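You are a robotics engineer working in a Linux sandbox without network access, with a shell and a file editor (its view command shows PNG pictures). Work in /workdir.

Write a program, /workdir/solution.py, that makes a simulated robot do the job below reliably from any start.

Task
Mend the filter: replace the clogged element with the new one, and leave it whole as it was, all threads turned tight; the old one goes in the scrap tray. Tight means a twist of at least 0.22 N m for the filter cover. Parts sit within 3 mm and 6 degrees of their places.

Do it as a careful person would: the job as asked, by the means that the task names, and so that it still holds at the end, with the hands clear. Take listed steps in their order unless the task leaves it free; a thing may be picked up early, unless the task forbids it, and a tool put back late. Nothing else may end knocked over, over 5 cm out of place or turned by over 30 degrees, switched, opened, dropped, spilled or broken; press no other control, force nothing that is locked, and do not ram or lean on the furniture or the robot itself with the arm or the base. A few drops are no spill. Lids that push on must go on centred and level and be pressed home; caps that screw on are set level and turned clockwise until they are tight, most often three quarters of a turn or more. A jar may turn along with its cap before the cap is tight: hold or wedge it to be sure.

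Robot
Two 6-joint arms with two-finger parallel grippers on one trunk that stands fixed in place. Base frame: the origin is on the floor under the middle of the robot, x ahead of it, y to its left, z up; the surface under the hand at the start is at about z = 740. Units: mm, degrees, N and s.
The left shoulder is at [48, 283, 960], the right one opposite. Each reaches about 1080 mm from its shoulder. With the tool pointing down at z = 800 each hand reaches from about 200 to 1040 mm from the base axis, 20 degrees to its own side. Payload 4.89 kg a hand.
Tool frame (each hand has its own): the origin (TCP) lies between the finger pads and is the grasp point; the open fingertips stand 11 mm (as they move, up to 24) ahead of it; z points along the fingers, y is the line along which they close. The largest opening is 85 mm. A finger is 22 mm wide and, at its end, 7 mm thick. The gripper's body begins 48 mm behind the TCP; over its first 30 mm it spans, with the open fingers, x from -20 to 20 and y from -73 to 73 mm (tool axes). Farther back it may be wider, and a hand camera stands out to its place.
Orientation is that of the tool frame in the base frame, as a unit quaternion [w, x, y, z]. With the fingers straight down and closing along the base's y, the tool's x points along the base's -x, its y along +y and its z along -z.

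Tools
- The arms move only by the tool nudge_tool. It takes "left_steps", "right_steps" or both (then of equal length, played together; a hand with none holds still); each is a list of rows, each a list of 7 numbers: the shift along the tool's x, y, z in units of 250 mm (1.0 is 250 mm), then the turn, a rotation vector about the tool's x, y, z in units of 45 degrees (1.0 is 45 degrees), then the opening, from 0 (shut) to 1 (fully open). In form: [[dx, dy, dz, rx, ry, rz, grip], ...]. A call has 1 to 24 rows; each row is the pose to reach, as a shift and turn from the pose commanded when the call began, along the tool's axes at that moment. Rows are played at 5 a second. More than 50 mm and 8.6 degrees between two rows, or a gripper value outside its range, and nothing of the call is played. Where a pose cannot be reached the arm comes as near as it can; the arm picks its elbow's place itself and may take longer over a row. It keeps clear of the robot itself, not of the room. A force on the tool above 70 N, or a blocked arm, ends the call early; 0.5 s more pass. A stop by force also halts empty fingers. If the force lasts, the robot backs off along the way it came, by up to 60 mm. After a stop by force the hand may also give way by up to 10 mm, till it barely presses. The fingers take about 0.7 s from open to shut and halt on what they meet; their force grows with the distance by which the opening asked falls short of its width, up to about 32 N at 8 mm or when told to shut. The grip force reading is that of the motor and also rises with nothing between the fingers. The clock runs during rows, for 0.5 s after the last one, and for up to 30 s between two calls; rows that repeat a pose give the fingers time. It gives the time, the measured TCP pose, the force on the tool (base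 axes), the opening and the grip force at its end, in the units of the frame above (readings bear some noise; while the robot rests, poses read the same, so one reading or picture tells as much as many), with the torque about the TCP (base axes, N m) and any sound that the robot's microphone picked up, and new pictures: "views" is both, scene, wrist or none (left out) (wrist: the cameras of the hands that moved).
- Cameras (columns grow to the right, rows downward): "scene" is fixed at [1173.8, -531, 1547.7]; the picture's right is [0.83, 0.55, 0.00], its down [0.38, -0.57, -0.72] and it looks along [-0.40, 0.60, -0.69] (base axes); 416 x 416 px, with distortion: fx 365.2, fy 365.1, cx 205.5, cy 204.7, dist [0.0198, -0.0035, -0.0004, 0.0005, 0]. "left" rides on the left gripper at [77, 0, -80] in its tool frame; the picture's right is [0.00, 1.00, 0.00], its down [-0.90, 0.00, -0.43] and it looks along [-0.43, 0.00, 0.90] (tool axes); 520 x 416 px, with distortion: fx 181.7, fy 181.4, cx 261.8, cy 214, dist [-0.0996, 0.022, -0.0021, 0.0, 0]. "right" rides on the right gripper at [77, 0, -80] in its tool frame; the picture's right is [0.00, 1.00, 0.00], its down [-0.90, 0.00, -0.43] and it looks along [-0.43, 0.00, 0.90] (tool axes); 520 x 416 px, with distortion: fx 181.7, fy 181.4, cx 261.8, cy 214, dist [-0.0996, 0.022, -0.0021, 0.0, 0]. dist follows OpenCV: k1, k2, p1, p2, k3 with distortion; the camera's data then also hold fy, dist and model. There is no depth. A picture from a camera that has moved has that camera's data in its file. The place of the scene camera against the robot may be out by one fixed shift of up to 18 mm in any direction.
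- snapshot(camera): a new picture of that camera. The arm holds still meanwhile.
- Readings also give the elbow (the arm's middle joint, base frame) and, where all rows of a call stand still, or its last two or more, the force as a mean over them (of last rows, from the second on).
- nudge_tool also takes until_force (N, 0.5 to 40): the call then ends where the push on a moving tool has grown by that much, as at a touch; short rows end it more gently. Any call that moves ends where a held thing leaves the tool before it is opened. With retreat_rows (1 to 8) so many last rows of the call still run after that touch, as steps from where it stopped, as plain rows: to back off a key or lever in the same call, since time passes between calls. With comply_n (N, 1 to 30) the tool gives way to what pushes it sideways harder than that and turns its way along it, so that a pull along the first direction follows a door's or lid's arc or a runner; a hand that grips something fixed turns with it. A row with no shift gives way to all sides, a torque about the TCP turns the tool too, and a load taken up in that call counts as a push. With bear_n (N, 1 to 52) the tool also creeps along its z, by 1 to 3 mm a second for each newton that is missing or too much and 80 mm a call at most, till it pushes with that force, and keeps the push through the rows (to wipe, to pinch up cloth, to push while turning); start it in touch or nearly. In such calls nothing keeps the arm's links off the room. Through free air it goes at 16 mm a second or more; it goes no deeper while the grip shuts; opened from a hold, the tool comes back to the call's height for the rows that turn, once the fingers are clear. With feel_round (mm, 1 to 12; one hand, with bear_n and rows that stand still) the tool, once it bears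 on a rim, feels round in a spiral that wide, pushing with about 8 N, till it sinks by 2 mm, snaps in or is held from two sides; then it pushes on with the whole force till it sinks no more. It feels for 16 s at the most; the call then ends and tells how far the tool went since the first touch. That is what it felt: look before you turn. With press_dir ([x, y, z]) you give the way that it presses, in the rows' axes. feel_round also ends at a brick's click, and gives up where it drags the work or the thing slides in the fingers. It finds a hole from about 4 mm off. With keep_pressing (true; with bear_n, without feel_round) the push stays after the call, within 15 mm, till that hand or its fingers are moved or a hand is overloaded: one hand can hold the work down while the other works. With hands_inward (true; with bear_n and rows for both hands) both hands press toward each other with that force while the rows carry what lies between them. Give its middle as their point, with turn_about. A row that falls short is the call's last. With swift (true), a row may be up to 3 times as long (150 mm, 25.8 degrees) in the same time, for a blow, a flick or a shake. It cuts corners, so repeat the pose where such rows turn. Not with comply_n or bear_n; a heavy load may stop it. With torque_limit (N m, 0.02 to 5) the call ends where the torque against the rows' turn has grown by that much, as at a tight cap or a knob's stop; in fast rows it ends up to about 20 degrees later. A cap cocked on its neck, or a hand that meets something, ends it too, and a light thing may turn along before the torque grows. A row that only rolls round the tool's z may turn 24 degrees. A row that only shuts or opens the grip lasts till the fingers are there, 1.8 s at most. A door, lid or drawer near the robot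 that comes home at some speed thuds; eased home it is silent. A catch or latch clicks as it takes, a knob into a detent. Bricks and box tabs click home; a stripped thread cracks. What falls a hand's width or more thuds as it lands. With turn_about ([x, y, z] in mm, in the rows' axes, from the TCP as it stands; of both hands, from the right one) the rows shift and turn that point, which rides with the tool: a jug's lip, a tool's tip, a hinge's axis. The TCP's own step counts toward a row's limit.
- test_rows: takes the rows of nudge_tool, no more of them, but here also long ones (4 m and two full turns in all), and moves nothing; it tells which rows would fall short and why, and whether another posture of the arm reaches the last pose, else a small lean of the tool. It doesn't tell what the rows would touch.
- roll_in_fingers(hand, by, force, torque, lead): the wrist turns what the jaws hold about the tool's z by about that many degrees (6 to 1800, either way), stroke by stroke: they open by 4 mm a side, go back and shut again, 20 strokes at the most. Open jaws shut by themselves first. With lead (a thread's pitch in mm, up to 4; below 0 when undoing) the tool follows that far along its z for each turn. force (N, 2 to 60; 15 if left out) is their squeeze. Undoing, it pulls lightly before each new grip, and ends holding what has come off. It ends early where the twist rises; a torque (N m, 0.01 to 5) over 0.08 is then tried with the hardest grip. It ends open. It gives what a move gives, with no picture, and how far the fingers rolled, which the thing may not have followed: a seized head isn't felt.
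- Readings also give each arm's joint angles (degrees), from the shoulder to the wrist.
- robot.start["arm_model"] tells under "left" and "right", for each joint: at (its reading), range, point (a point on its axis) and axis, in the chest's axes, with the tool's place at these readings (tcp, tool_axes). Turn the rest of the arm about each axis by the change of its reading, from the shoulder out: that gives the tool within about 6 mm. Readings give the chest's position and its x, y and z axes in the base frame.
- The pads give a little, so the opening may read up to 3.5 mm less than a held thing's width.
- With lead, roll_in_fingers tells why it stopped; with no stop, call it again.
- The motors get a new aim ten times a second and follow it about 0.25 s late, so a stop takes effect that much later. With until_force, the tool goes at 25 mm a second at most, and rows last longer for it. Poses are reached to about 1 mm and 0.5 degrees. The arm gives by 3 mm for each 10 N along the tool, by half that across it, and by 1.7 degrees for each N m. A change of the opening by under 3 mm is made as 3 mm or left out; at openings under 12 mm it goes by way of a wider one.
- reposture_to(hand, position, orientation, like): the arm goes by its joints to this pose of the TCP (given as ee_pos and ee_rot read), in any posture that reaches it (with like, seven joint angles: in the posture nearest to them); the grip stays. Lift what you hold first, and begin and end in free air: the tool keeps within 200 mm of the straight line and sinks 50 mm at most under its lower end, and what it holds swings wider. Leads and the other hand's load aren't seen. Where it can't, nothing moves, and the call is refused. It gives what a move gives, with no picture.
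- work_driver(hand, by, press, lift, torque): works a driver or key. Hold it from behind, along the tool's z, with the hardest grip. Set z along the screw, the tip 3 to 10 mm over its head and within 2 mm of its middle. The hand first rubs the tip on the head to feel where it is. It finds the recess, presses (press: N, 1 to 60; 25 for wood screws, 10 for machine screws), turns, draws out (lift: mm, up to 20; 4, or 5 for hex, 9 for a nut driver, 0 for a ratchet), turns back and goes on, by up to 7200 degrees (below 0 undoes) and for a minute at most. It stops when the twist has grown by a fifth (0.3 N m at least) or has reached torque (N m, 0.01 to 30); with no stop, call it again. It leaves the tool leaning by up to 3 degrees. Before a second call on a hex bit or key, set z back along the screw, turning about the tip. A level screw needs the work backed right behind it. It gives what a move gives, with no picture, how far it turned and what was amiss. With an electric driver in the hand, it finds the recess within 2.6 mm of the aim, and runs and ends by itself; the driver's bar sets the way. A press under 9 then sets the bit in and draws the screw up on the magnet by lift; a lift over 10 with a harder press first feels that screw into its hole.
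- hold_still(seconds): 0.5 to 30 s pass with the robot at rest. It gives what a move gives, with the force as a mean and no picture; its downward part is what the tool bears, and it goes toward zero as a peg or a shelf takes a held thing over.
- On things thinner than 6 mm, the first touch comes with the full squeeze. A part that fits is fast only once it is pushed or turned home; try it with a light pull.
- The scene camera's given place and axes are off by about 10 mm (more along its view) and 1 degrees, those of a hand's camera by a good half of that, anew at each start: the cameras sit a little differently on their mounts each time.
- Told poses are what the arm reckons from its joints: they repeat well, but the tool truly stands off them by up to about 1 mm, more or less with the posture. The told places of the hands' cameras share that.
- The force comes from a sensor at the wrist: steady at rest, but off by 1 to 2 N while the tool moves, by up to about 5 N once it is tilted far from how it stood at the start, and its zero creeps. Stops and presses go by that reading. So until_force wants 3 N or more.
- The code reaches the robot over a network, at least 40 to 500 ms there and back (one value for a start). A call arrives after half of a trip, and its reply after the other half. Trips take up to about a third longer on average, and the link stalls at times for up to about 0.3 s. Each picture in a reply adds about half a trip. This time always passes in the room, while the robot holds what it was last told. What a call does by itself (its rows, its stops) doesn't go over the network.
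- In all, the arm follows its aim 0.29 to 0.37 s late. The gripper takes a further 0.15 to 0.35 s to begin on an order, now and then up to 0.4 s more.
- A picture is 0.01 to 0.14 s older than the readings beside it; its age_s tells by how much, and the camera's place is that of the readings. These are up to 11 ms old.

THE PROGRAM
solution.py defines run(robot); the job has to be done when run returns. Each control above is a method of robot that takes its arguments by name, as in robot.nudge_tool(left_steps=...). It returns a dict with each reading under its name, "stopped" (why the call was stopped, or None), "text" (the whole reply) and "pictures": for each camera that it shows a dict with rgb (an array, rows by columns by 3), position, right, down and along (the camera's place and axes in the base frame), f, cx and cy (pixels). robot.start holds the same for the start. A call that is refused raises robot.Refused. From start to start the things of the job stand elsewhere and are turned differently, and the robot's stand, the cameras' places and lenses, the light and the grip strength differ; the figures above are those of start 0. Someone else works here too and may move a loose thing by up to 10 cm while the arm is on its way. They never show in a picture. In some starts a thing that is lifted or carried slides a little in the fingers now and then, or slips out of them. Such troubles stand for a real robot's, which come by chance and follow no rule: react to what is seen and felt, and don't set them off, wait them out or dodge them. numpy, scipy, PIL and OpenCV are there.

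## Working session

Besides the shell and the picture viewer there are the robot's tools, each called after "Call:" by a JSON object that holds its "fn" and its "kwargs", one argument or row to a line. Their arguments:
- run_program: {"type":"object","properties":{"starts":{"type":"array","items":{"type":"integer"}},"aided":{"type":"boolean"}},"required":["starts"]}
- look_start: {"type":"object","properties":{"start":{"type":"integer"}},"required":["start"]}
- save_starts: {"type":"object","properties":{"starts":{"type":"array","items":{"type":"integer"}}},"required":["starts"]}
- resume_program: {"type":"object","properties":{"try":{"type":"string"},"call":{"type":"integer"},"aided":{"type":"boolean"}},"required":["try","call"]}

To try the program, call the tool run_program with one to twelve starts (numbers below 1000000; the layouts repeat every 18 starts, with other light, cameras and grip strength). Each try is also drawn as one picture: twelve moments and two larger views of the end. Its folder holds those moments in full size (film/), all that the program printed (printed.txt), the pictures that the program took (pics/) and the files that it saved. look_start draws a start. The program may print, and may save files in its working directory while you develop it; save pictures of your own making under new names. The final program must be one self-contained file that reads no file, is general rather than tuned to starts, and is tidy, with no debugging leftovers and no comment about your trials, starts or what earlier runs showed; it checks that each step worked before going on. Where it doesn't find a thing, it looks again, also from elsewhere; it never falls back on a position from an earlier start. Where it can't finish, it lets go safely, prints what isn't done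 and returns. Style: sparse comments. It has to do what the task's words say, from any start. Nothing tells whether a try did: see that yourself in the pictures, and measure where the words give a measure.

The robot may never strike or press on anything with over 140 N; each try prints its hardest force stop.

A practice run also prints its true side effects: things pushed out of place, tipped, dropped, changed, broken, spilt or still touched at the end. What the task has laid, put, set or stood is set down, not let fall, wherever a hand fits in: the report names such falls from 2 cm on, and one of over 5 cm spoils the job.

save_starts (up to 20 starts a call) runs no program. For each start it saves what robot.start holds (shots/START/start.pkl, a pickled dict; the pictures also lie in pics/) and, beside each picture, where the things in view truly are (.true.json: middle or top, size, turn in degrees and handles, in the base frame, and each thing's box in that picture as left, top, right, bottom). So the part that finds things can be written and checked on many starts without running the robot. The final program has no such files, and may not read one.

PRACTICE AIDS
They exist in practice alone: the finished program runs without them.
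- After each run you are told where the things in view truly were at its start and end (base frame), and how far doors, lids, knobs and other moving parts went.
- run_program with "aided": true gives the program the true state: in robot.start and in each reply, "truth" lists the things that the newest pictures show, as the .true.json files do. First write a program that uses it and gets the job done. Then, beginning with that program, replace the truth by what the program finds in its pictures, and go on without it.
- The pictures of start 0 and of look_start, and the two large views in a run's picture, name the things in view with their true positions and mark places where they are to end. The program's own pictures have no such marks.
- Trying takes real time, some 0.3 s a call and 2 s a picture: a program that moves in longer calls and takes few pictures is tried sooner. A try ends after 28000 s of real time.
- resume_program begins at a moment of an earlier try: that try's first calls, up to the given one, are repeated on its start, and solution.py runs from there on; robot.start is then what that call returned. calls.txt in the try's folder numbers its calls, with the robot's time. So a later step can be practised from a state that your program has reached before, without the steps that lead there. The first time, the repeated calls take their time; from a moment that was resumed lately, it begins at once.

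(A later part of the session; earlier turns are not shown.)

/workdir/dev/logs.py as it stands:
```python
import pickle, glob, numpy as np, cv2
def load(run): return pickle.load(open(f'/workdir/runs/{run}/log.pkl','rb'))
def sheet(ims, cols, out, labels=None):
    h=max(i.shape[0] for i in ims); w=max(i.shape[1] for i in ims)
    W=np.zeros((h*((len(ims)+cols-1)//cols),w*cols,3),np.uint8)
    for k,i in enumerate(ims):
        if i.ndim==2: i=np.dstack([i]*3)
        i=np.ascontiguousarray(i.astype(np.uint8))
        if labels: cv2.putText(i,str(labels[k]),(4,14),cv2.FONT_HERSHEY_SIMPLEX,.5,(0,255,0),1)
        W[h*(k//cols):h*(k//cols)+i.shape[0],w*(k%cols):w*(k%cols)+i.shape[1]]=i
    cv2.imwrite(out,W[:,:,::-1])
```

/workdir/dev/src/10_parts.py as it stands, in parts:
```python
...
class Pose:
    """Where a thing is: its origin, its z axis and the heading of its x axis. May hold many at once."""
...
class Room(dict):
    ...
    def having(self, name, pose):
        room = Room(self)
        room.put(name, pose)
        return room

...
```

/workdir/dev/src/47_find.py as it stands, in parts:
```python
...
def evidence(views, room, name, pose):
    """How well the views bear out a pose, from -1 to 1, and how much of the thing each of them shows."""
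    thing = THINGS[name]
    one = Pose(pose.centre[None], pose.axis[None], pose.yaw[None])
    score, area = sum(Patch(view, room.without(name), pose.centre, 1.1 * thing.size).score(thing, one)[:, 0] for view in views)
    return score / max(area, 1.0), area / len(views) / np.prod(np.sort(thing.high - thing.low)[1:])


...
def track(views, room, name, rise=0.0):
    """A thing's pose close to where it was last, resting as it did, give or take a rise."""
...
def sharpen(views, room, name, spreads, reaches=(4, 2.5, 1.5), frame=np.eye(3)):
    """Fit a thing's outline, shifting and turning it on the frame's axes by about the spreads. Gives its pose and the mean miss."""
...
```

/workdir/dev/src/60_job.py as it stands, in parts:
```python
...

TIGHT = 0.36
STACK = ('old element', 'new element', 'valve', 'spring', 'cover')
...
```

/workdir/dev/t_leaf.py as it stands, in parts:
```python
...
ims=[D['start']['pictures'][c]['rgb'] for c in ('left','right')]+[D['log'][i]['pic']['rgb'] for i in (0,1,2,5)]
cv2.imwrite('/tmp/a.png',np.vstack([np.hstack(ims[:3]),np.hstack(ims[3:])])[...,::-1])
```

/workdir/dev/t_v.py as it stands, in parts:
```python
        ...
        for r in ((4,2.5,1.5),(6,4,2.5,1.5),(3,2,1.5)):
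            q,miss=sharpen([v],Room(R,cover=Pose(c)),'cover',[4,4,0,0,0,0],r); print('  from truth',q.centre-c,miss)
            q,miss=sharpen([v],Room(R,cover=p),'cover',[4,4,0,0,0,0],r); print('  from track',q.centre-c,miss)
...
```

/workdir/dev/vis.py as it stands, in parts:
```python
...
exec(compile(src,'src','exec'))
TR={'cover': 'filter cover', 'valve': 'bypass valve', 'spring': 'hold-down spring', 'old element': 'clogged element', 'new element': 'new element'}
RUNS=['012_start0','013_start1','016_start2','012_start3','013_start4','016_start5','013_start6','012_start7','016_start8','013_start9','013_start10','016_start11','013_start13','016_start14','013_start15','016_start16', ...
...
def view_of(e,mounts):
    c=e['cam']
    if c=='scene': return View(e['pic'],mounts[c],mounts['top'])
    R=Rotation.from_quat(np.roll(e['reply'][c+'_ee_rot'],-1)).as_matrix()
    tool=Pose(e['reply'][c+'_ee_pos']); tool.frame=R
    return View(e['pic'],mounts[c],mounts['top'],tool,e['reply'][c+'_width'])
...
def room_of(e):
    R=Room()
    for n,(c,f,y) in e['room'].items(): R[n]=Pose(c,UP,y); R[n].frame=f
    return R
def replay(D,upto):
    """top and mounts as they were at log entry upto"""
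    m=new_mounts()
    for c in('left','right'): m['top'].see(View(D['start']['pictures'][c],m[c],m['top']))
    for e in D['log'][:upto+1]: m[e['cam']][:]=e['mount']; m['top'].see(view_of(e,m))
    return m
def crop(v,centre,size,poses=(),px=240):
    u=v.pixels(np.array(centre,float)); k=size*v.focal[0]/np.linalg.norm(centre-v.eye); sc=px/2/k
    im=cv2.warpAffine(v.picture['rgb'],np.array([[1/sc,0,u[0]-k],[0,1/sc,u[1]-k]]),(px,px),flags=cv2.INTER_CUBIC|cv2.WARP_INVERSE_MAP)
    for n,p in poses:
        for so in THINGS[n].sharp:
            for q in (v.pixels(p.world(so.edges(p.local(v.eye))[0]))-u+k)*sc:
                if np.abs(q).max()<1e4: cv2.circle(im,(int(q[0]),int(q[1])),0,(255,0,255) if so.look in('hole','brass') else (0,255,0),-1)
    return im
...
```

```bash
cd /workdir; for r in runs/02[2-9]_* runs/03[56]_*; do [ -f $r/trace.txt ] && awk -v r=$r '/pull_tight/{s=""; on=1} on&&/turn_cover/{s=s" "$NF} /twist/{print substr(r,6), s, "->", $NF; on=0}' $r/trace.txt; done | paste - - | cut -c1-200; grep -n 'look #' runs/036_start16/trace.txt | awk '$2>=515 && $2<=546'
```

```text
022_start12  0.26 0.30 0.33 -> 0.36	022_start13  0.31 0.34 0.36 0.41 0.41 -> 0.37
022_start16  0.29 0.33 0.37 -> 0.37	022_start17  0.27 0.28 0.32 0.36 -> 0.38
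022_start18  0.31 0.34 0.38 -> 0.37	022_start21  0.29 0.31 0.36 0.42 -> 0.39
022_start22  0.31 0.36 0.41 0.44 0.44 -> 0.37	022_start25  0.28 0.31 0.35 0.40 -> 0.40
023_start0  0.29 0.32 0.35 0.40 -> 0.39	023_start1  0.29 0.33 0.37 0.41 -> 0.39
023_start2  0.29 0.31 0.36 0.40 0.39 -> 0.40	023_start3  0.29 0.32 0.36 0.40 0.40 -> 0.39
023_start4  0.28 0.31 0.34 0.35 0.40 -> 0.39	023_start5  0.28 0.31 0.37 0.39 0.39 -> 0.41
024_start11  0.28 0.32 0.35 0.39 -> 0.38	024_start6  0.27 0.32 0.35 0.38 -> 0.38
024_start7  0.26 0.32 0.35 -> 0.36	024_start8  0.28 0.32 0.36 0.40 -> 0.38
024_start9  0.31 0.35 0.37 0.42 -> 0.38	026_start12  0.29 0.31 0.34 -> 0.36
026_start13  0.32 0.35 0.41 0.40 -> 0.37	026_start15  0.30 0.33 0.36 0.39 -> 0.38
027_start0  0.28 0.32 0.37 -> 0.37	027_start10  0.25 0.30 0.33 0.37 0.39 -> 0.40
027_start13  0.27 0.32 0.37 0.40 -> 0.37	027_start14  0.28 0.32 0.34 0.37 -> 0.37
027_start17  0.29 0.31 0.36 0.39 -> 0.40	027_start3  0.30 0.33 0.37 0.40 -> 0.41
027_start4  0.24 0.28 0.33 0.34 0.38 -> 0.40	027_start7  0.27 0.30 0.36 -> 0.37
028_start1  0.26 0.28 0.32 0.37 -> 0.38	028_start12  0.28 0.32 0.35 0.40 -> 0.38
028_start15  0.31 0.35 0.38 -> 0.37	028_start2  0.28 0.32 0.37 0.40 0.40 -> 0.37
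028_start5  0.32 0.36 0.38 -> 0.38	028_start6  0.27 0.32 0.35 0.39 -> 0.39
029_start0  0.30 0.33 0.38 0.40 -> 0.37	029_start11  0.26 0.28 0.32 0.37 -> 0.37
029_start13  0.31 0.33 0.38 0.39 -> 0.38	029_start16  0.29 0.32 0.36 0.40 -> 0.39
029_start17  0.23 0.30 0.31 0.36 -> 0.38	029_start3  0.27 0.29 0.31 0.37 0.40 -> 0.40
029_start7  0.25 0.29 0.32 0.37 -> 0.40	029_start9  0.29 0.31 0.35 0.39 0.40 -> 0.37
035_start0  0.29 0.33 0.36 0.41 -> 0.38	035_start1  0.29 0.31 0.35 0.39 -> 0.38
035_start10  0.25 0.30 0.34 0.37 -> 0.38	035_start11  0.27 0.29 0.34 0.37 0.42 -> 0.41
035_start2  0.30 0.35 0.38 0.40 0.39 -> 0.37	035_start3  0.29 0.33 0.38 0.42 -> 0.41
035_start4  0.28 0.31 0.36 0.39 -> 0.39	035_start5  0.31 0.34 0.37 -> 0.37
035_start6  0.29 0.32 0.35 0.39 -> 0.37	035_start7  0.24 0.31 0.35 -> 0.38
035_start8  0.28 0.34 0.36 0.41 -> 0.38	035_start9  0.29 0.31 0.33 0.40 0.40 0.39 0.85 -> 0.83
036_start12  0.25 0.27 0.31 0.35 -> 0.36	036_start13  0.30 0.32 0.36 0.38 0.40 -> 0.40
036_start14  0.25 0.31 0.32 0.38 -> 0.38	036_start15  0.28 0.33 0.36 0.40 -> 0.40
036_start16  0.28 0.32 0.36 0.41 -> 0.38	036_start17  0.27 0.33 0.37 -> 0.39
104:  518     look #35 left [701.7  11.2 847.5 -22.3  -0.2]
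109:  523     look #36 left [717.8 -44.4 847.3 -10.8  -0.1]
111:  535       look #37 left [716.7 -42.6 796.  -10.7   0.2]
114:  545       look #38 left [820.6  10.8 939.7 -19.    0.2]
```

```bash
cd /workdir/dev; sed -i 's/^TIGHT = 0.36/TIGHT = 0.31/' src/60_job.py; cat > t_bias.py <<'EOF'
from vis import *
run='036_start16'; D=load(run); ims=[]
for i in (35,36,37):
    m=replay(D,i); e=D['log'][i]; v=view_of(e,m); R=room_of(e); t=Pose(e['truth']['filter cover']['centre'])
    if 'cover' not in R: R['cover']=room_of(D['log'][36])['cover']
    p=track([v],R,'cover')
    q,miss=sharpen([v],R.having('cover',t),'cover',[4,4,0,0,0,0])
    print(i,p.centre-t.centre,evidence([v],R,'cover',p),sharpen([v],R.having('cover',p),'cover',[4,4,0,0,0,0])[1],'from truth',q.centre-t.centre,miss,evidence([v],R,'cover',q),m[e['cam']])
    ims+=[crop(v,t.centre,70,[('cover',p)],400),crop(v,t.centre,70,[('cover',t)],400)]
sheet(ims[::2]+ims[1::2],3,'/tmp/a.png')
EOF
python t_bias.py
```

```text
35 [ 6.22 -3.25  0.1 ] (np.float64(0.7948004456273502), np.float64(0.797951090538788)) 0.5038912172328185 from truth [ 0.79 -0.06 -0.  ] 0.3691216459765732 (np.float64(0.6889479011206315), np.float64(0.7911206908053806)) [  3.35   6.64 -14.62   0.15   0.1    0.15]
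36 [ 4.74 -1.55  0.1 ] (np.float64(0.8185079001125968), np.float64(0.9647560566404434)) 0.6002748161939888 from truth [ 0.89 -0.   -0.  ] 0.5562273978480945 (np.float64(0.8071947296618168), np.float64(0.9490801790047735)) [  3.35   6.64 -14.62   0.15   0.1    0.15]
37 [ 5.45 -1.43  0.1 ] (np.float64(0.7805453287047155), np.float64(0.7110706696419438)) 0.35842634656656114 from truth [0.25 0.23 0.  ] 0.49856680190141267 (np.float64(0.6849801546640852), np.float64(0.7563706153285483)) [  3.35   6.64 -14.62   0.15   0.1    0.15]
```

View /tmp/a.png

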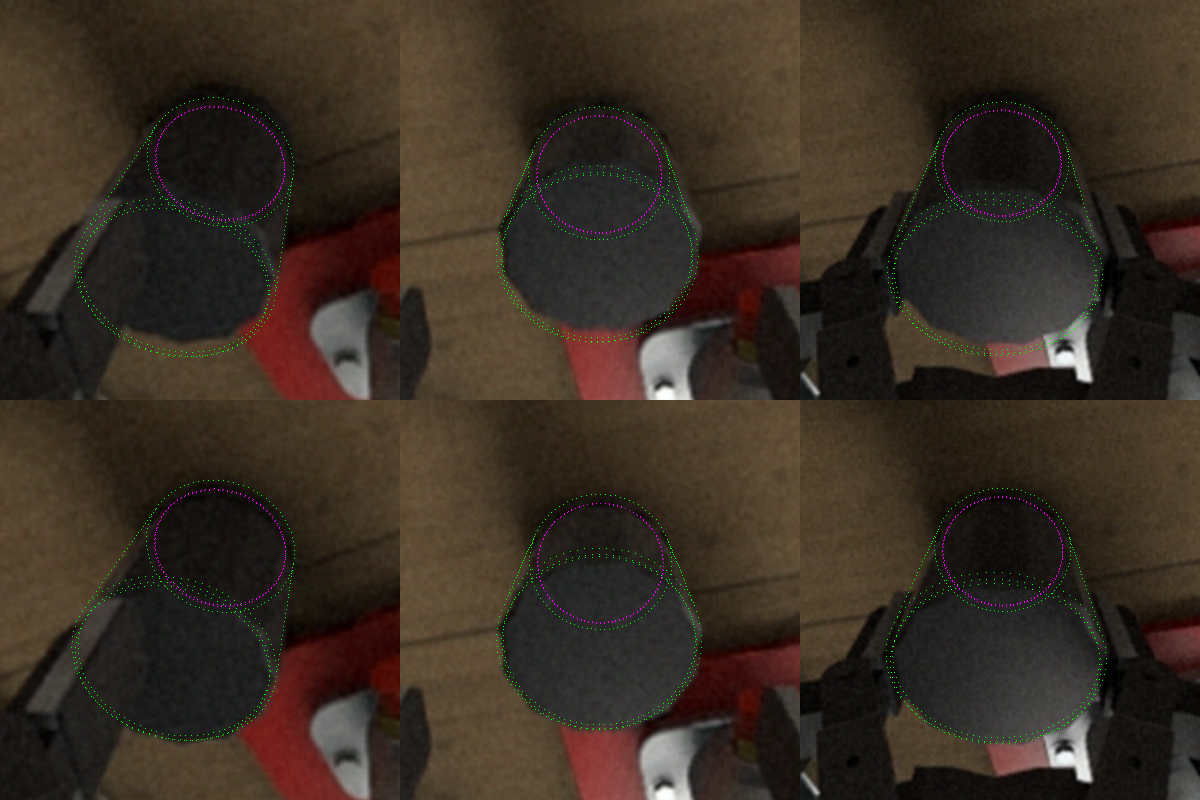

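```bash
cd /workdir; ls dev/src; wc -l dev/src/*; cat dev/src/60_job.py
```

```text
00_head.py
10_parts.py
20_arm.py
30_hand.py
40_plan.py
45_view.py
47_find.py
50_eyes.py
60_job.py
   72 dev/src/00_head.py
  245 dev/src/10_parts.py
  135 dev/src/20_arm.py
  145 dev/src/30_hand.py
  147 dev/src/40_plan.py
  206 dev/src/45_view.py
  254 dev/src/47_find.py
  190 dev/src/50_eyes.py
  435 dev/src/60_job.py
 1829 total


# ---------------------------------------------------------------- the job

TIGHT = 0.31
STACK = ('old element', 'new element', 'valve', 'spring', 'cover')
SPIRAL = [np.zeros(3)] + [radius * direction(angle) for radius, angles in ((1.1, (0, 180, 90, 270)), (2.0, (0, 180, 60, 240, 120, 300)))
                          for angle in angles]


class Job(Eyes):
    def __init__(self, robot):
        super().__init__(robot)
        self.move = None
        self.shifts = dict.fromkeys(PARTS, 0)
        self.bumps = self.changes = 0
        self.flats = None        # a heading across two of the cover's flats
        self.screwed = True
        self.laid = set()        # parts set where they have to end,
        self.unchecked = set()   # and those of them that want a look
        self.wanted = STACK

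    # ---- carrying

    def free_spots(self, name, near):
        """Bare places on the table in front of the leaflet, as rows of (x, y, cost), nearest first."""
        room, offsets = self.room, np.arange(-540.0, 541.0, 30.0)
        points = np.array([room['filter'].centre + [a, b, 5] for a in offsets for b in offsets])
        points = points[(room.beyond_leaflet(points) < -40) & self.top.bare(points)]
        skip = (name, *room.riders(name))
        gap = np.minimum(room.gap(points, skip), room.gap(points + 25 * UP, skip)) - PARTS[name].radius
        gap[room.without(*skip).ground(points) > TABLE + 1] = 0
        others = [np.linalg.norm(points - room[n].centre, axis=1) for n in PARTS if n in room and n not in skip]
        crowd = np.maximum(0, 120 - np.min(others + [np.full(len(points), 999.0)], 0))
        cost = 0.5 * np.linalg.norm(points[:, :2] - near[:2], axis=1) + 2 * np.maximum(0, 45 - gap) + crowd
        spots = np.column_stack([points[:, :2], cost])[gap > 18]
        return spots[np.argsort(spots[:, 2])]

    def ready_spots(self, name, spots):
        """Those spots from which the main hand can take the standing part with its fingers straight down."""
        part, hand = PARTS[name], self.main
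        held = grasp(part, 0.0, 0.0, [(part.seat - part.floor, 0.0, 0.0)])
        spots = spots[np.linalg.norm(spots[:, :2] - hand.arm.base[:2], axis=1) < hand.arm.upper + hand.arm.fore + 80][:60]
        centres = np.column_stack([spots[:, :2], np.full(len(spots), TABLE + part.half)])
        cost = np.min([comfort(hand, self.room, holding(held, centres, hand.facing(centres) + roll, 0.0), 50.0,
                               min(85.0, part.width + 26.0), skip=(name, *self.room.riders(name))) for roll in (-90, -45, 0, 45, 90)], 0)
        return np.column_stack([spots[:, :2], spots[:, 2] + cost])[np.isfinite(cost)]

    def plan(self, name, goals, hands=None, leans=LEANS, pose=None):
        if not len(goals.spots):
            return None
        riders = self.room.riders(name)
        seated = pose is None and self.room.on_filter(name) and self.room[name].tilt < 12
        return plan_move(self.room, name, pose or self.room[name], goals, hands or [self.main, self.other(self.main)],
                         leans[np.abs(leans) <= 20] if riders else leans, seated, riders, 20.0 * min(self.bumps + self.changes // 2, 4))

    def take(self, name, move):
        """Go over a part, look at it again, grip it and lift it."""
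        hand, before, self.move = self.use(move.hand), self.room[name], move
        if hand.opening > move.opening + 3:
            hand.grip(move.opening)
        hand.go(raised(move.pick, move.hover))
        if hand.opening < move.opening - 3:
            hand.grip(move.opening)
        pose, riders = self.inspect(hand, name), self.room.riders(name)
        if np.linalg.norm(pose.centre - before.centre) > 6 or pose.axis @ before.axis < 0.99:
            raise Changed()
        yaw = move.pick[3] + wrap(heading(pose.axis) - heading(before.axis)) * (4 < pose.tilt < 176)
        pick = holding(move.held.moved([0, np.median(hand.middles or 0), 0]), pose.centre[None], [yaw], move.pick[4])[0]
        hand.settle(raised(pick, move.hover))
        self.room.forget(name)
        self.laid -= {name, *riders}
        if hand.follow([pick], 4.0, until_force=5):
            raise Bumped(f'a finger met something on the way down to the {name}')
        hand.settle(pick)
        hand.grip(0)
        if abs(hand.width - PARTS[name].width) > 4.5:
            raise Bumped(f'the fingers shut to {hand.width} mm on the {name}')
        self.note_grip(hand, name, pose, riders)
        if move.lift > 12 and hand.follow([raised(pick, 8.0)], 2.0, until_force=15):
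            raise Bumped(f'the {name} is stuck')
        hand.follow([raised(pick, move.lift)], 12.0)

    def release(self, move):
        hand = move.hand
        load = {name: hand.in_room(pose) for name, pose in hand.load}
        name = hand.load[0][0]
        hand.grip(PARTS[name].loose)
        self.room.update(load)
        rest = at(load[name].centre, move.goals.ground + PARTS[name].height(move.goals.tilt))
        self.room.put(name, Pose(rest, direction(heading(load[name].axis), move.goals.tilt)))
        hand.rise(max(move.hover, 30.0))
        return set(load)

    def set_down(self, move):
        hand, name = move.hand, move.hand.load[0][0]
        hand.go(raised(move.place, move.goals.lift))
        if not any(hand.follow([raised(move.place, by)], step, until_force=3.5) for by, step in ((14.0, 3.0), (-12.0, 1.6))):
            raise Bumped(f'nothing under the {name}')
        if hand.pose[2] > move.place[2] + 20:
            raise Bumped(f'something under the {name}')
        return self.release(move)

    def way_up(self, name, spots, pose, steps):
        """The first of at most so many moves that leave a part standing."""
        part = PARTS[name]
        if steps == 1:
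            return self.plan(name, Goals(spots[::max(1, len(spots) // 24)]), pose=pose)
        now = pose or self.room[name]
        roomy = spots[self.room.gap(np.column_stack([spots[:, :2], np.full(len(spots), TABLE + 5)]), (name,)) > 75]
        for tilt in [t for t in part.rests[1:] if -100 < t - now.tilt < 25]:
            for spot, way in itertools.product(roomy[::max(1, len(roomy) // 14)], np.arange(0.0, 360.0 if tilt < 180 else 1.0, 45.0)):
                there = Pose(at(spot, TABLE + part.height(tilt)), direction(way, tilt))
                move = self.plan(name, Goals(spot, tilt=tilt, headings=np.array([way])), pose=pose)
                if move and self.way_up(name, spots, there, steps - 1):
                    return move
        return None

    def bring_near(self, name):
        """One move toward having a part stand on the table within easy reach of the main hand."""
        pose = self.room[name]
        move = self.plan(name, Goals(self.ready_spots(name, self.free_spots(name, self.room['filter'].centre))[:30]))
        spots = self.free_spots(name, pose.centre)[:200]
        if pose.tilt < 20:
            move = move or self.plan(name, Goals(self.ready_spots(name, spots)))
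        for steps in (1, 2, 3):
            move = move or self.way_up(name, spots, None, steps)
        self.shifts[name] += 1
        if self.shifts[name] > 14:
            raise Astray([name], 'cannot move')
        if move is None:
            return self.roll_out(name)
        self.take(name, move)
        self.set_down(move)
        if pose.tilt > 4:
            self.unsure.add(name)
        else:
            self.inspect(move.hand, name)

    def roll_out(self, name):
        """Stroke a part out of a place where the fingers cannot get round it."""
        stroke = plan_stroke(self.room, name, self.hands)
        if stroke is None:
            raise Astray([name], 'cannot reach')
        hand, start, end = stroke
        self.use(hand).grip(0)
        hand.go(raised(start, 25.0))
        self.unsure.add(name)
        hand.follow([raised(start, -8.0)], 1.2, until_force=3.5)
        hand.follow([hand.pose + end - start], 2.0, until_force=20)
        hand.rise(35.0)
        hand.grip(50.0)

    def scrap(self, name):
        tray, tilt = self.room['tray'], self.room[name].tilt
        offsets = np.array([(a, b, 0) for a in (-30, -15, 0, 15, 30) for b in (-12, 0, 12)], float)
        spots = np.column_stack([tray.world(offsets)[:, :2], 2 * np.linalg.norm(offsets, axis=1)])
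        if tilt < 45:
            goals = Goals(spots, TABLE + TRAY_FLOOR)
        else:
            goals = Goals(np.repeat(spots[4:11:3], 2, 0), TABLE + TRAY_FLOOR, 90.0, tray.yaw + np.tile([0.0, 180.0], 3))
        move = self.plan(name, goals)
        if self.room.in_place(name) and (move is None or self.bumps > 2):
            return self.lay({name})
        if move is None:
            return self.bring_near(name)
        self.take(name, move)
        move.hand.go(raised(move.place, goals.lift))
        view = self.look(move.hand)
        if not self.confirm([view], 'tray'):
            self.search(['tray'], [view])
        move.place[:2] += self.room['tray'].world(tray.local(at(move.spot, TABLE)))[:2] - move.spot[:2]
        self.lay(self.set_down(move))

    # ---- putting back

    def lay(self, names):
        self.laid |= names
        self.unchecked |= names

    def install(self, name):
        part, hand, room = PARTS[name], self.main, self.room
        under = {'valve': ('filter', 'new element'), 'spring': ('valve',)}.get(name, ('filter',))
        seat = at(np.mean([room[each].centre for each in under], 0), TABLE + part.seat)
        goals = Goals(at(seat, 0), seat[2] - part.half, floor=TABLE + part.floor, lift=part.mouth + 5 - part.seat + part.half)
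        move = self.plan(name, goals, [hand], np.zeros(1)) if room[name].tilt < 4 else None
        if move is None:
            return self.bring_near(name)
        self.take(name, move)
        hand.go(raised(move.place, goals.lift))
        self.insert(move, seat)
        if name == 'cover':
            self.screw_on()
        else:
            self.lay(self.release(move))

    def insert(self, move, seat):
        """Lower the held part to its seat. Where it catches on an edge, try a little to the sides."""
        hand, (name, held), aim = move.hand, move.hand.load[0], seat

        def over(point, height):
            return raised(holding(held, point[None], move.place[3:4], -pitch(held))[0], height)

        if name != 'spring':
            self.check_grip(hand)
        hand.settle(over(aim, move.goals.lift))
        for catch in PARTS[name].catches:
            doubt = 3.0
            for offset in SPIRAL:
                point = aim + offset @ tool_axes(move.place).T
                hand.follow([over(point, catch + doubt)], 3.0, until_force=4)
                if hand.pose[2] > over(point, catch + doubt + 3)[2]:
                    raise Bumped(f'something is in the way of the {name}')
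                hand.settle(over(point, catch + doubt))
                if hand.sink(doubt + 1.7):
                    aim = point
                    break
                catch, doubt = hand.pose[2] - over(point, 0.0)[2], 2.0
                hand.follow([over(point, catch + doubt)])
            else:
                raise Bumped(f'the {name} does not go in')
        hand.follow([over(aim, -6.0)], 1.0, until_force=3.5)
        if hand.pose[2] > over(aim, 4.0)[2]:
            raise Bumped(f'the {name} does not go home')

    def check(self):
        """Look at what has been laid uppermost on the filter, or else in the tray."""
        name = max(self.unchecked, key=STACK.index)
        under = {name} if name == 'old element' else set(STACK[1:STACK.index(name) + 1])
        name = 'valve' if name in self.room.riders('valve') else name
        views = self.close_views(name, 2, None if name == 'old element' else [self.main])
        if not views:
            raise NoWay(f'no view of the {name}')
        self.unchecked -= {name, *self.room.riders(name)}
        if name == 'old element':
            self.confirm(views, 'tray')
        if self.confirm(views, name, 3.0 * (name != 'old element')) and 'tray' in self.room and self.room.in_place(name):
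            self.unchecked -= under

    # ---- the thread

    def grip_cover(self, roll):
        """Grip the cover on the filter across two flats, with the wrist rolled about so far. Gives force and twist before."""
        hand, centre = self.use(self.main), self.room.seat('cover', -THREAD / 2).centre
        yaw = hand.facing(centre) + roll
        pose = np.array([*centre + tip_reach(58) * UP, yaw + (self.flats - yaw + 15) % 30 - 15, 0.0])
        if hand.opening < 85:
            hand.grip(85.0)
        if np.linalg.norm(hand.pose[:3] - pose[:3]) > 15:
            hand.go(raised(pose, 45.0))
            if hand.follow([pose], 5.0, until_force=7):
                raise Bumped('a finger met the cover')
        elif abs(hand.pose[3] - pose[3]) > 2:
            hand.roll(hand.pose[3] - pose[3], step=23.0)
        hand.settle(pose)
        rest = hand.feel()
        hand.grip(0)
        if abs(hand.width - 58.5) > 4:
            raise Bumped(f'the fingers shut to {hand.width} mm on the cover')
        if np.hypot(*(hand.feel()[0] - rest[0])[:2]) > 25:
            raise Bumped('the cover is not midway between the fingers')
        return rest

    def turn_cover(self, angle, **options):
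        """Clockwise by this angle, following the thread. Gives the angle made and whether the twist ended it."""
        hand, start, stopped = self.main, self.main.pose[3], False
        for share in np.diff(np.linspace(0, angle, 1 + int(np.ceil(abs(angle) / 190)))):
            stopped = stopped or hand.roll(share, share / 360 * PITCH, **options)
        self.flats += hand.pose[3] - start
        return start - hand.pose[3], stopped

    def comes_free(self, rest):
        hand, before = self.main, self.main.pose[2]
        hand.play([[0, 0, -z, 0, 0, 0] for z in (1, 2, 3, 3, 3)])
        free = hand.pose[2] - before > 2 and hand.feel()[0][2] - rest[0][2] > -3
        hand.play([[0, 0, z, 0, 0, 0] for z in (1, 2, 3)])
        return free

    def unscrew(self):
        for _ in range(10):
            rest = self.grip_cover(-135.0)
            self.turn_cover(-270.0)
            if self.comes_free(rest):
                self.main.grip(85.0)
                self.room['cover'], self.screwed = self.room.seat('cover'), False
                return
        raise Failed('the cover does not come off')

    def pull_tight(self, rest):
        for _ in range(14):
            self.turn_cover(2.5)
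            if self.main.feel()[1][2] - rest[1][2] > TIGHT:
                return True
        return False

    def screw_on(self):
        hand, turned = self.main, 0.0
        hand.load, self.flats, self.screwed = [], hand.pose[3], True
        self.room['cover'] = self.room.seat('cover')
        while turned < 1900:
            rest = self.grip_cover(135.0)
            if turned < 300:
                hand.play([[0, 0, 0.8, 0, 0, 0], [0, 0, 1.5, 0, 0, 0]])
            angle, stopped = self.turn_cover(255.0, torque_limit=0.2)
            turned += max(angle, 30.0)
            if stopped and self.pull_tight(rest):
                hand.grip(85.0)
                hand.rise(45.0)
                self.room['cover'] = self.room.seat('cover', -min(THREAD, turned / 360 * PITCH))
                return self.lay({'cover'} | self.laid & {'old element'})
        raise Bumped('the cover does not get tight')

    # ---- mishaps

    def put_aside(self, hand):
        """Set what the hand holds down on the table, upright if that can be done."""
        (name, held), move = hand.load[0], self.move
        part, centre = PARTS[name], hand.in_room(held).centre
        if np.linalg.norm((centre - self.room['filter'].centre)[:2]) < 30:
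            if hand.follow([raised(hand.pose, max(0.0, TABLE + part.mouth + 5 + part.half - centre[2]))], 3.0, until_force=20):
                raise Bumped(f'the {name} is stuck')
        spots = self.free_spots(name, centre)[:60]
        for tilt, sign in itertools.product(part.rests, (1, -1)):
            lean, move.goals = wrap(-pitch(held) - sign * tilt), Goals(spots, tilt=tilt)
            if len(spots) and LEANS.min() - 3 <= lean <= LEANS.max() + 3:
                _, places, costs = placings(hand, self.room, name, held, move.goals, lean, ())
                if np.isfinite(costs).any():
                    move.place = places[np.argmin(costs + 0.2 * np.abs(places[:, 3] - hand.pose[3]))]
                    self.set_down(move)
                    return self.unsure.add(name)
        raise Bumped(f'no place for the {name}')

    def let_go(self, hand):
        """Lower whatever is still between the fingers until it bears on something, open them and draw back."""
        hand.load = []
        hand.feel()
        if hand.opening == 0 and hand.width > 8:
            with contextlib.suppress(Bumped):
                hand.follow([raised(hand.pose, min(0.0, TABLE + 22 - hand.pose[2]))], 2.0, until_force=4)
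        if hand.opening == 0:
            hand.grip(min(85.0, max(hand.width + 18, 50.0)))
        with contextlib.suppress(Bumped):
            hand.rise(np.clip(TABLE + 160 - hand.pose[2], 15.0, 60.0))

    def recover(self, trouble):
        hand = self.active
        self.unchecked = set(self.laid)
        while self.unsure:
            self.room.forget(self.unsure.pop())
        if hand.load and not isinstance(trouble, Dropped):
            with contextlib.suppress(Bumped, Dropped):
                return self.put_aside(hand)
        self.let_go(hand)

    # ---- the order of work

    def next_part(self):
        """The first part that is not yet where it has to end. What was laid on top of it has to come off again."""
        self.laid = {name for name in self.laid if self.room.in_place(name)}
        name = next((name for name in self.wanted if name not in self.laid), None)
        if name in STACK[1:]:
            self.laid &= set(STACK[:STACK.index(name)])
        self.unchecked &= self.laid
        return name

    def step(self):
        """Do the next thing. Gives False when nothing is left."""
        room = self.room
        lost = [name for name in ('tray', 'cover', *self.wanted[:-1]) if name not in room]
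        if self.flats is None:
            self.survey()
            self.flats = float(room['filter'].yaw)
        elif lost:
            self.search(lost, itertools.chain([self.look(self.active)], self.scan(self.active.tool.centre, 230.0, lowest=LOW + 30)))
        elif self.unsure:
            self.examine(max(self.unsure))
        else:
            name = self.next_part()
            in_way = [each for each in STACK[:0:-1] if each not in self.laid and room.on_filter(each) and each not in room.riders('valve')]
            if self.screwed and 'cover' not in self.laid:
                self.unscrew()
            elif in_way:
                self.bring_near(in_way[0])
            elif self.unchecked:
                self.check()
            elif name == 'old element':
                self.scrap(name)
            elif name:
                self.install(name)
            else:
                return False
        return True

    def mend(self):
        self.get_ready()
        for _ in range(100):
            try:
                if not self.step():
                    return
            except Changed:
                self.changes += 1
            except (Bumped, Dropped) as trouble:
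                self.bumps += isinstance(trouble, Bumped)
                if self.bumps > 10:
                    raise
                self.recover(trouble)
            except Astray as trouble:
                # The filter can still be made whole when only the old element has got away.
                inside = 'old element' in self.room and self.room.on_filter('old element')
                if trouble.names != ['old element'] or inside:
                    raise
                self.wanted = STACK[1:]
                self.laid.discard('old element')
                self.unsure.discard('old element')
        raise Failed('too many mishaps')

    def withdraw(self):
        for hand in (self.active, self.other(self.active)):
            with contextlib.suppress(Bumped, Failed):
                hand.go(hand.home)


def run(robot):
    job, why = Job(robot), 'the old element has got away'
    try:
        job.mend()
    except Exception as trouble:
        why = trouble
        if job.active.opening == 0:
            with contextlib.suppress(Bumped, Failed):
                job.recover(trouble)
    job.withdraw()
    missing = [name for name in STACK if name not in job.laid]
    if missing:
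        print(f'Not done ({why}). Not in place: the ' + ', the '.join(missing) + '.')
```

```bash
cd /workdir; cat dev/src/50_eyes.py; cat dev/t_bias.py
```

```text
# ---------------------------------------------------------------- looking round

HIGH = 1110.0    # the hands keep this high until they know what stands on the table


class Eyes:
    """The two hands, and what their cameras tell of the room."""

    def __init__(self, robot):
        self.robot, self.reply = robot, robot.start
        self.room, self.top = Room(), Top()
        self.hands = [Hand(self, side) for side in SIDES]
        self.main = self.active = self.hands[0]
        self.first_views = []
        self.unsure = set()    # parts seen from afar only

    def other(self, hand):
        return self.hands[1 - self.hands.index(hand)]

    def use(self, hand):
        idle = self.other(hand)
        if np.abs(idle.pose - idle.home).max() > 20:
            idle.go(idle.home)
        self.active = hand
        return hand

    def look(self, hand):
        hand.feel()
        view = View(self.robot.snapshot(camera=hand.side)['pictures'][hand.side], hand.mount, self.top, hand.tool, hand.width)
        self.top.see(view)
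        return view

    def circle(self, point, distance, count, hands=None, **limits):
        """Yield views of a point from so many sides."""
        plans = [(*vantages(hand, self.room, point, distance, count, **limits), hand) for hand in hands or self.hands]
        _, poses, hand = min(plans, key=lambda plan: plan[0] + 40 * count * (plan[2] is not self.active))
        poses.sort(key=lambda pose: pose[3], reverse=bool(hand.pose[3] > hand.facing(point)))
        for pose in poses:
            try:
                self.use(hand).go(pose)
            except NoWay:
                continue
            yield self.look(hand)

    def close_views(self, name, count, hands=None):
        pose, riders = self.room[name], self.room.riders(name)
        top = pose.centre + (PARTS[name].height(180 - pose.tilt) + 14 * len(riders)) * UP
        return list(self.circle(top, 30.0, count, hands, skip=(name, *riders)))

    def scan(self, near, distance, **limits):
        """Yield views of the whole table, from one place outward."""
        points = np.array([at(near[:2] + offset, TABLE) for offset in itertools.product(np.arange(-720, 721, 240), repeat=2)])
        points = points[self.top.holds(points, 30)]
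        for point in points[np.argsort(np.linalg.norm(points - near, axis=1))]:
            yield from self.circle(point, distance, 2, **limits)

    def search(self, names, views):
        for view in views:
            for name in names:
                pose = None if name in self.room else spot(view, self.room, name)
                if pose is not None:
                    self.room[name] = pose
                    self.unsure |= {name} & set(PARTS)
            for name in names:
                if name in self.unsure and name in self.room:
                    self.examine(name)
            if all(name in self.room for name in names):
                return
        raise Astray([name for name in names if name not in self.room], 'cannot find')

    def examine(self, name):
        """Find out how a part lies, or that it is not there: first from a safe height, then from close by."""
        near = self.room[name].centre
        views = list(self.circle(near, 130.0, 2, skip=(name, *self.room.riders(name)), lowest=LOW + 30))
        self.room.forget(name)
        self.unsure &= set(self.room)
        if views:
            self.room[name] = locate(views, self.room.without(*self.unsure), name, near)
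            self.unsure.add(name)
            views, near = self.close_views(name, 3), self.room[name].centre
            self.unsure.discard(name)
        if not views:
            return self.room.forget(name)
        pose = self.room[name] = study(views, self.room.without(*self.unsure), name, near)
        spring = None if 'spring' in self.unsure else self.room.get('spring')
        if name == 'valve' and (spring is None or np.linalg.norm(spring.centre - pose.centre) < 30):
            trial = Room(self.room, valve=Pose(pose.centre), spring=riding(Pose(pose.centre)))
            trial.put(name, track(views, trial, name, 2.0))
            if min(evidence(views, trial, each, trial[each])[0] for each in ('valve', 'spring')) > 0.33:
                self.room.update(trial)
                self.unsure.discard('spring')
        if not borne_out(views, self.room, name, self.room[name]):
            self.room.forget(name)

    def confirm(self, views, name, rise=0.0):
        """Follow a thing and what rides on it in the views, and forget what they do not bear out."""
        if name in self.room:
            self.room.put(name, track(views, self.room, name, rise))
            for each in (name, *self.room.riders(name)):
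                if each in self.room and not borne_out(views, self.room, each, self.room[each]):
                    self.room.forget(each)
        return name in self.room

    def review(self, view, names):
        """Note the things that have plainly gone elsewhere. Tells whether there are any."""
        moved = False
        for name in names:
            quality, shown = evidence([view], self.room, name, self.room[name])
            if shown > 0.3 and quality < 0.05:
                pose = spot(view, self.room.without(name, *self.room.riders(name)), name)
                if pose is not None and np.linalg.norm(pose.centre - self.room[name].centre) > 12:
                    self.room.put(name, pose)
                    self.unsure |= {name} & set(PARTS)
                    moved = True
        return moved

    def inspect(self, hand, name):
        """Look at a part from where the hand is, and at all else that shows."""
        view, known = self.look(hand), len(self.room)
        self.confirm([view], name)
        others = [n for n in ('tray', *PARTS) if n in self.room and n not in (name, 'spring') and not self.room.on_filter(n)]
        if self.review(view, others) or len(self.room) < known:
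            raise Changed()
        return self.room[name]

    def calibrate(self, hand):
        """Find how a hand's camera sits, and just where the filter stands."""
        self.room['cover'] = self.room.seat('cover', -THREAD)
        for sides in (3, 4, 5):
            views = list(self.circle(self.room['filter'].centre + 150 * UP, 170.0, 1, [hand])) + self.close_views('cover', sides, [hand])
            if align(views, self.room, hand.mount):
                return views
        raise Failed('cannot make out the filter')

    def overview(self):
        return self.scan(self.top.cells[self.top.inward > 0].mean(0), HIGH - TABLE, lowest=HIGH - 1)

    def get_ready(self):
        """Find the tall things that the arms have to keep clear of."""
        views, pictures = self.first_views, self.robot.start['pictures']
        views += [View(pictures[hand.side], hand.mount, self.top, hand.tool, hand.width) for hand in self.hands]
        for hand, view in zip(self.hands, views):
            self.top.see(view)
            hand.follow([np.array([*hand.pose[:2], HIGH, 0, 0])])
        if find_carton(views) is None:
            for hand in self.hands:
                hand.follow([hand.home])
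                views.append(self.look(hand))
        for further in itertools.chain([[]], ([view] for view in self.overview())):
            views += further
            found = {'leaflet': find_leaflet(views), 'carton': find_carton(views)}
            self.room.update({name: pose for name, pose in found.items() if pose is not None})
            if 'leaflet' in self.room:
                return
        raise Astray(['leaflet'], 'cannot find')

    def survey(self):
        self.search(['filter'], self.overview())
        self.main = min(self.hands, key=lambda hand: np.linalg.norm((hand.arm.base - self.room['filter'].centre)[:2]))
        views = self.calibrate(self.other(self.main)) + self.calibrate(self.main)
        self.room['leaflet'] = rest_near(self.first_views + views, self.room, 'leaflet', self.room['leaflet'].centre, 20.0)[0][1]
        for name in ('tray', 'new element'):
            self.search([name], itertools.chain(views[::-1], self.scan(self.room['filter'].centre, 250.0)))
        self.room.update({name: self.room.seat(name) for name in ('old element', 'valve', 'spring')})

    def note_grip(self, hand, name, pose, riders):
        """The jaws have centred a part that stood at this pose: see where their middle truly is."""
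        flat, pose = np.array([1.0, 0.0, 1.0]), hand.in_hand(pose)
        hand.hold(name, Pose(pose.centre * flat, pose.axis * flat), riders)
        if name != 'spring':
            room = Room(self.room, **{each: hand.in_room(held) for each, held in hand.load})
            seen = sharpen([self.look(hand)], room, name, [1.2, 1.5, 5, 0, 4, 0], frame=hand.axes)[0]
            hand.middles.append(np.clip(hand.in_hand(seen).centre[1], -1.5, 1.5))
        hand.hold(name, hand.load[0][1].moved([0, np.median(hand.middles or 0), 0]), riders)

    def check_grip(self, hand):
        """Look whether the held part has slid or swung in the fingers."""
        (name, held), riders = hand.load[0], [rider for rider, _ in hand.load[1:]]
        slides, swings = np.array(list(itertools.product(np.arange(0.0, 37.0, 2.0), (0, 5, -5, 10, -10, 16, -16, 24, -24)))).T
        turns = Rotation.from_rotvec(np.outer(swings, [0, 1, 0]), degrees=True)
        centres, axes = turns.apply(held.centre) - np.outer(slides, hand.axes[2]), turns.apply(held.axis)
        view, thing = self.look(hand), THINGS['laden' if riders else name]
        patch = Patch(view, self.room, hand.tool.world(centres.mean(0)), thing.size + 25, 4000)
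        scores, areas = patch.score(thing, Pose(hand.tool.world(centres), axes @ hand.axes.T))
        best = np.argmax(scores)
        if scores[best] - scores[0] > 0.15 * areas[0] and (slides[best] > 4 or abs(swings[best]) > 5):
            hand.hold(name, Pose(centres[best], axes[best]), riders)
            raise Bumped(f'the {name} has slid in the fingers')
from vis import *
run='036_start16'; D=load(run); ims=[]
for i in (35,36,37):
    m=replay(D,i); e=D['log'][i]; v=view_of(e,m); R=room_of(e); t=Pose(e['truth']['filter cover']['centre'])
    if 'cover' not in R: R['cover']=room_of(D['log'][36])['cover']
    p=track([v],R,'cover')
    q,miss=sharpen([v],R.having('cover',t),'cover',[4,4,0,0,0,0])
    print(i,p.centre-t.centre,evidence([v],R,'cover',p),sharpen([v],R.having('cover',p),'cover',[4,4,0,0,0,0])[1],'from truth',q.centre-t.centre,miss,evidence([v],R,'cover',q),m[e['cam']])
    ims+=[crop(v,t.centre,70,[('cover',p)],400),crop(v,t.centre,70,[('cover',t)],400)]
sheet(ims[::2]+ims[1::2],3,'/tmp/a.png')
```

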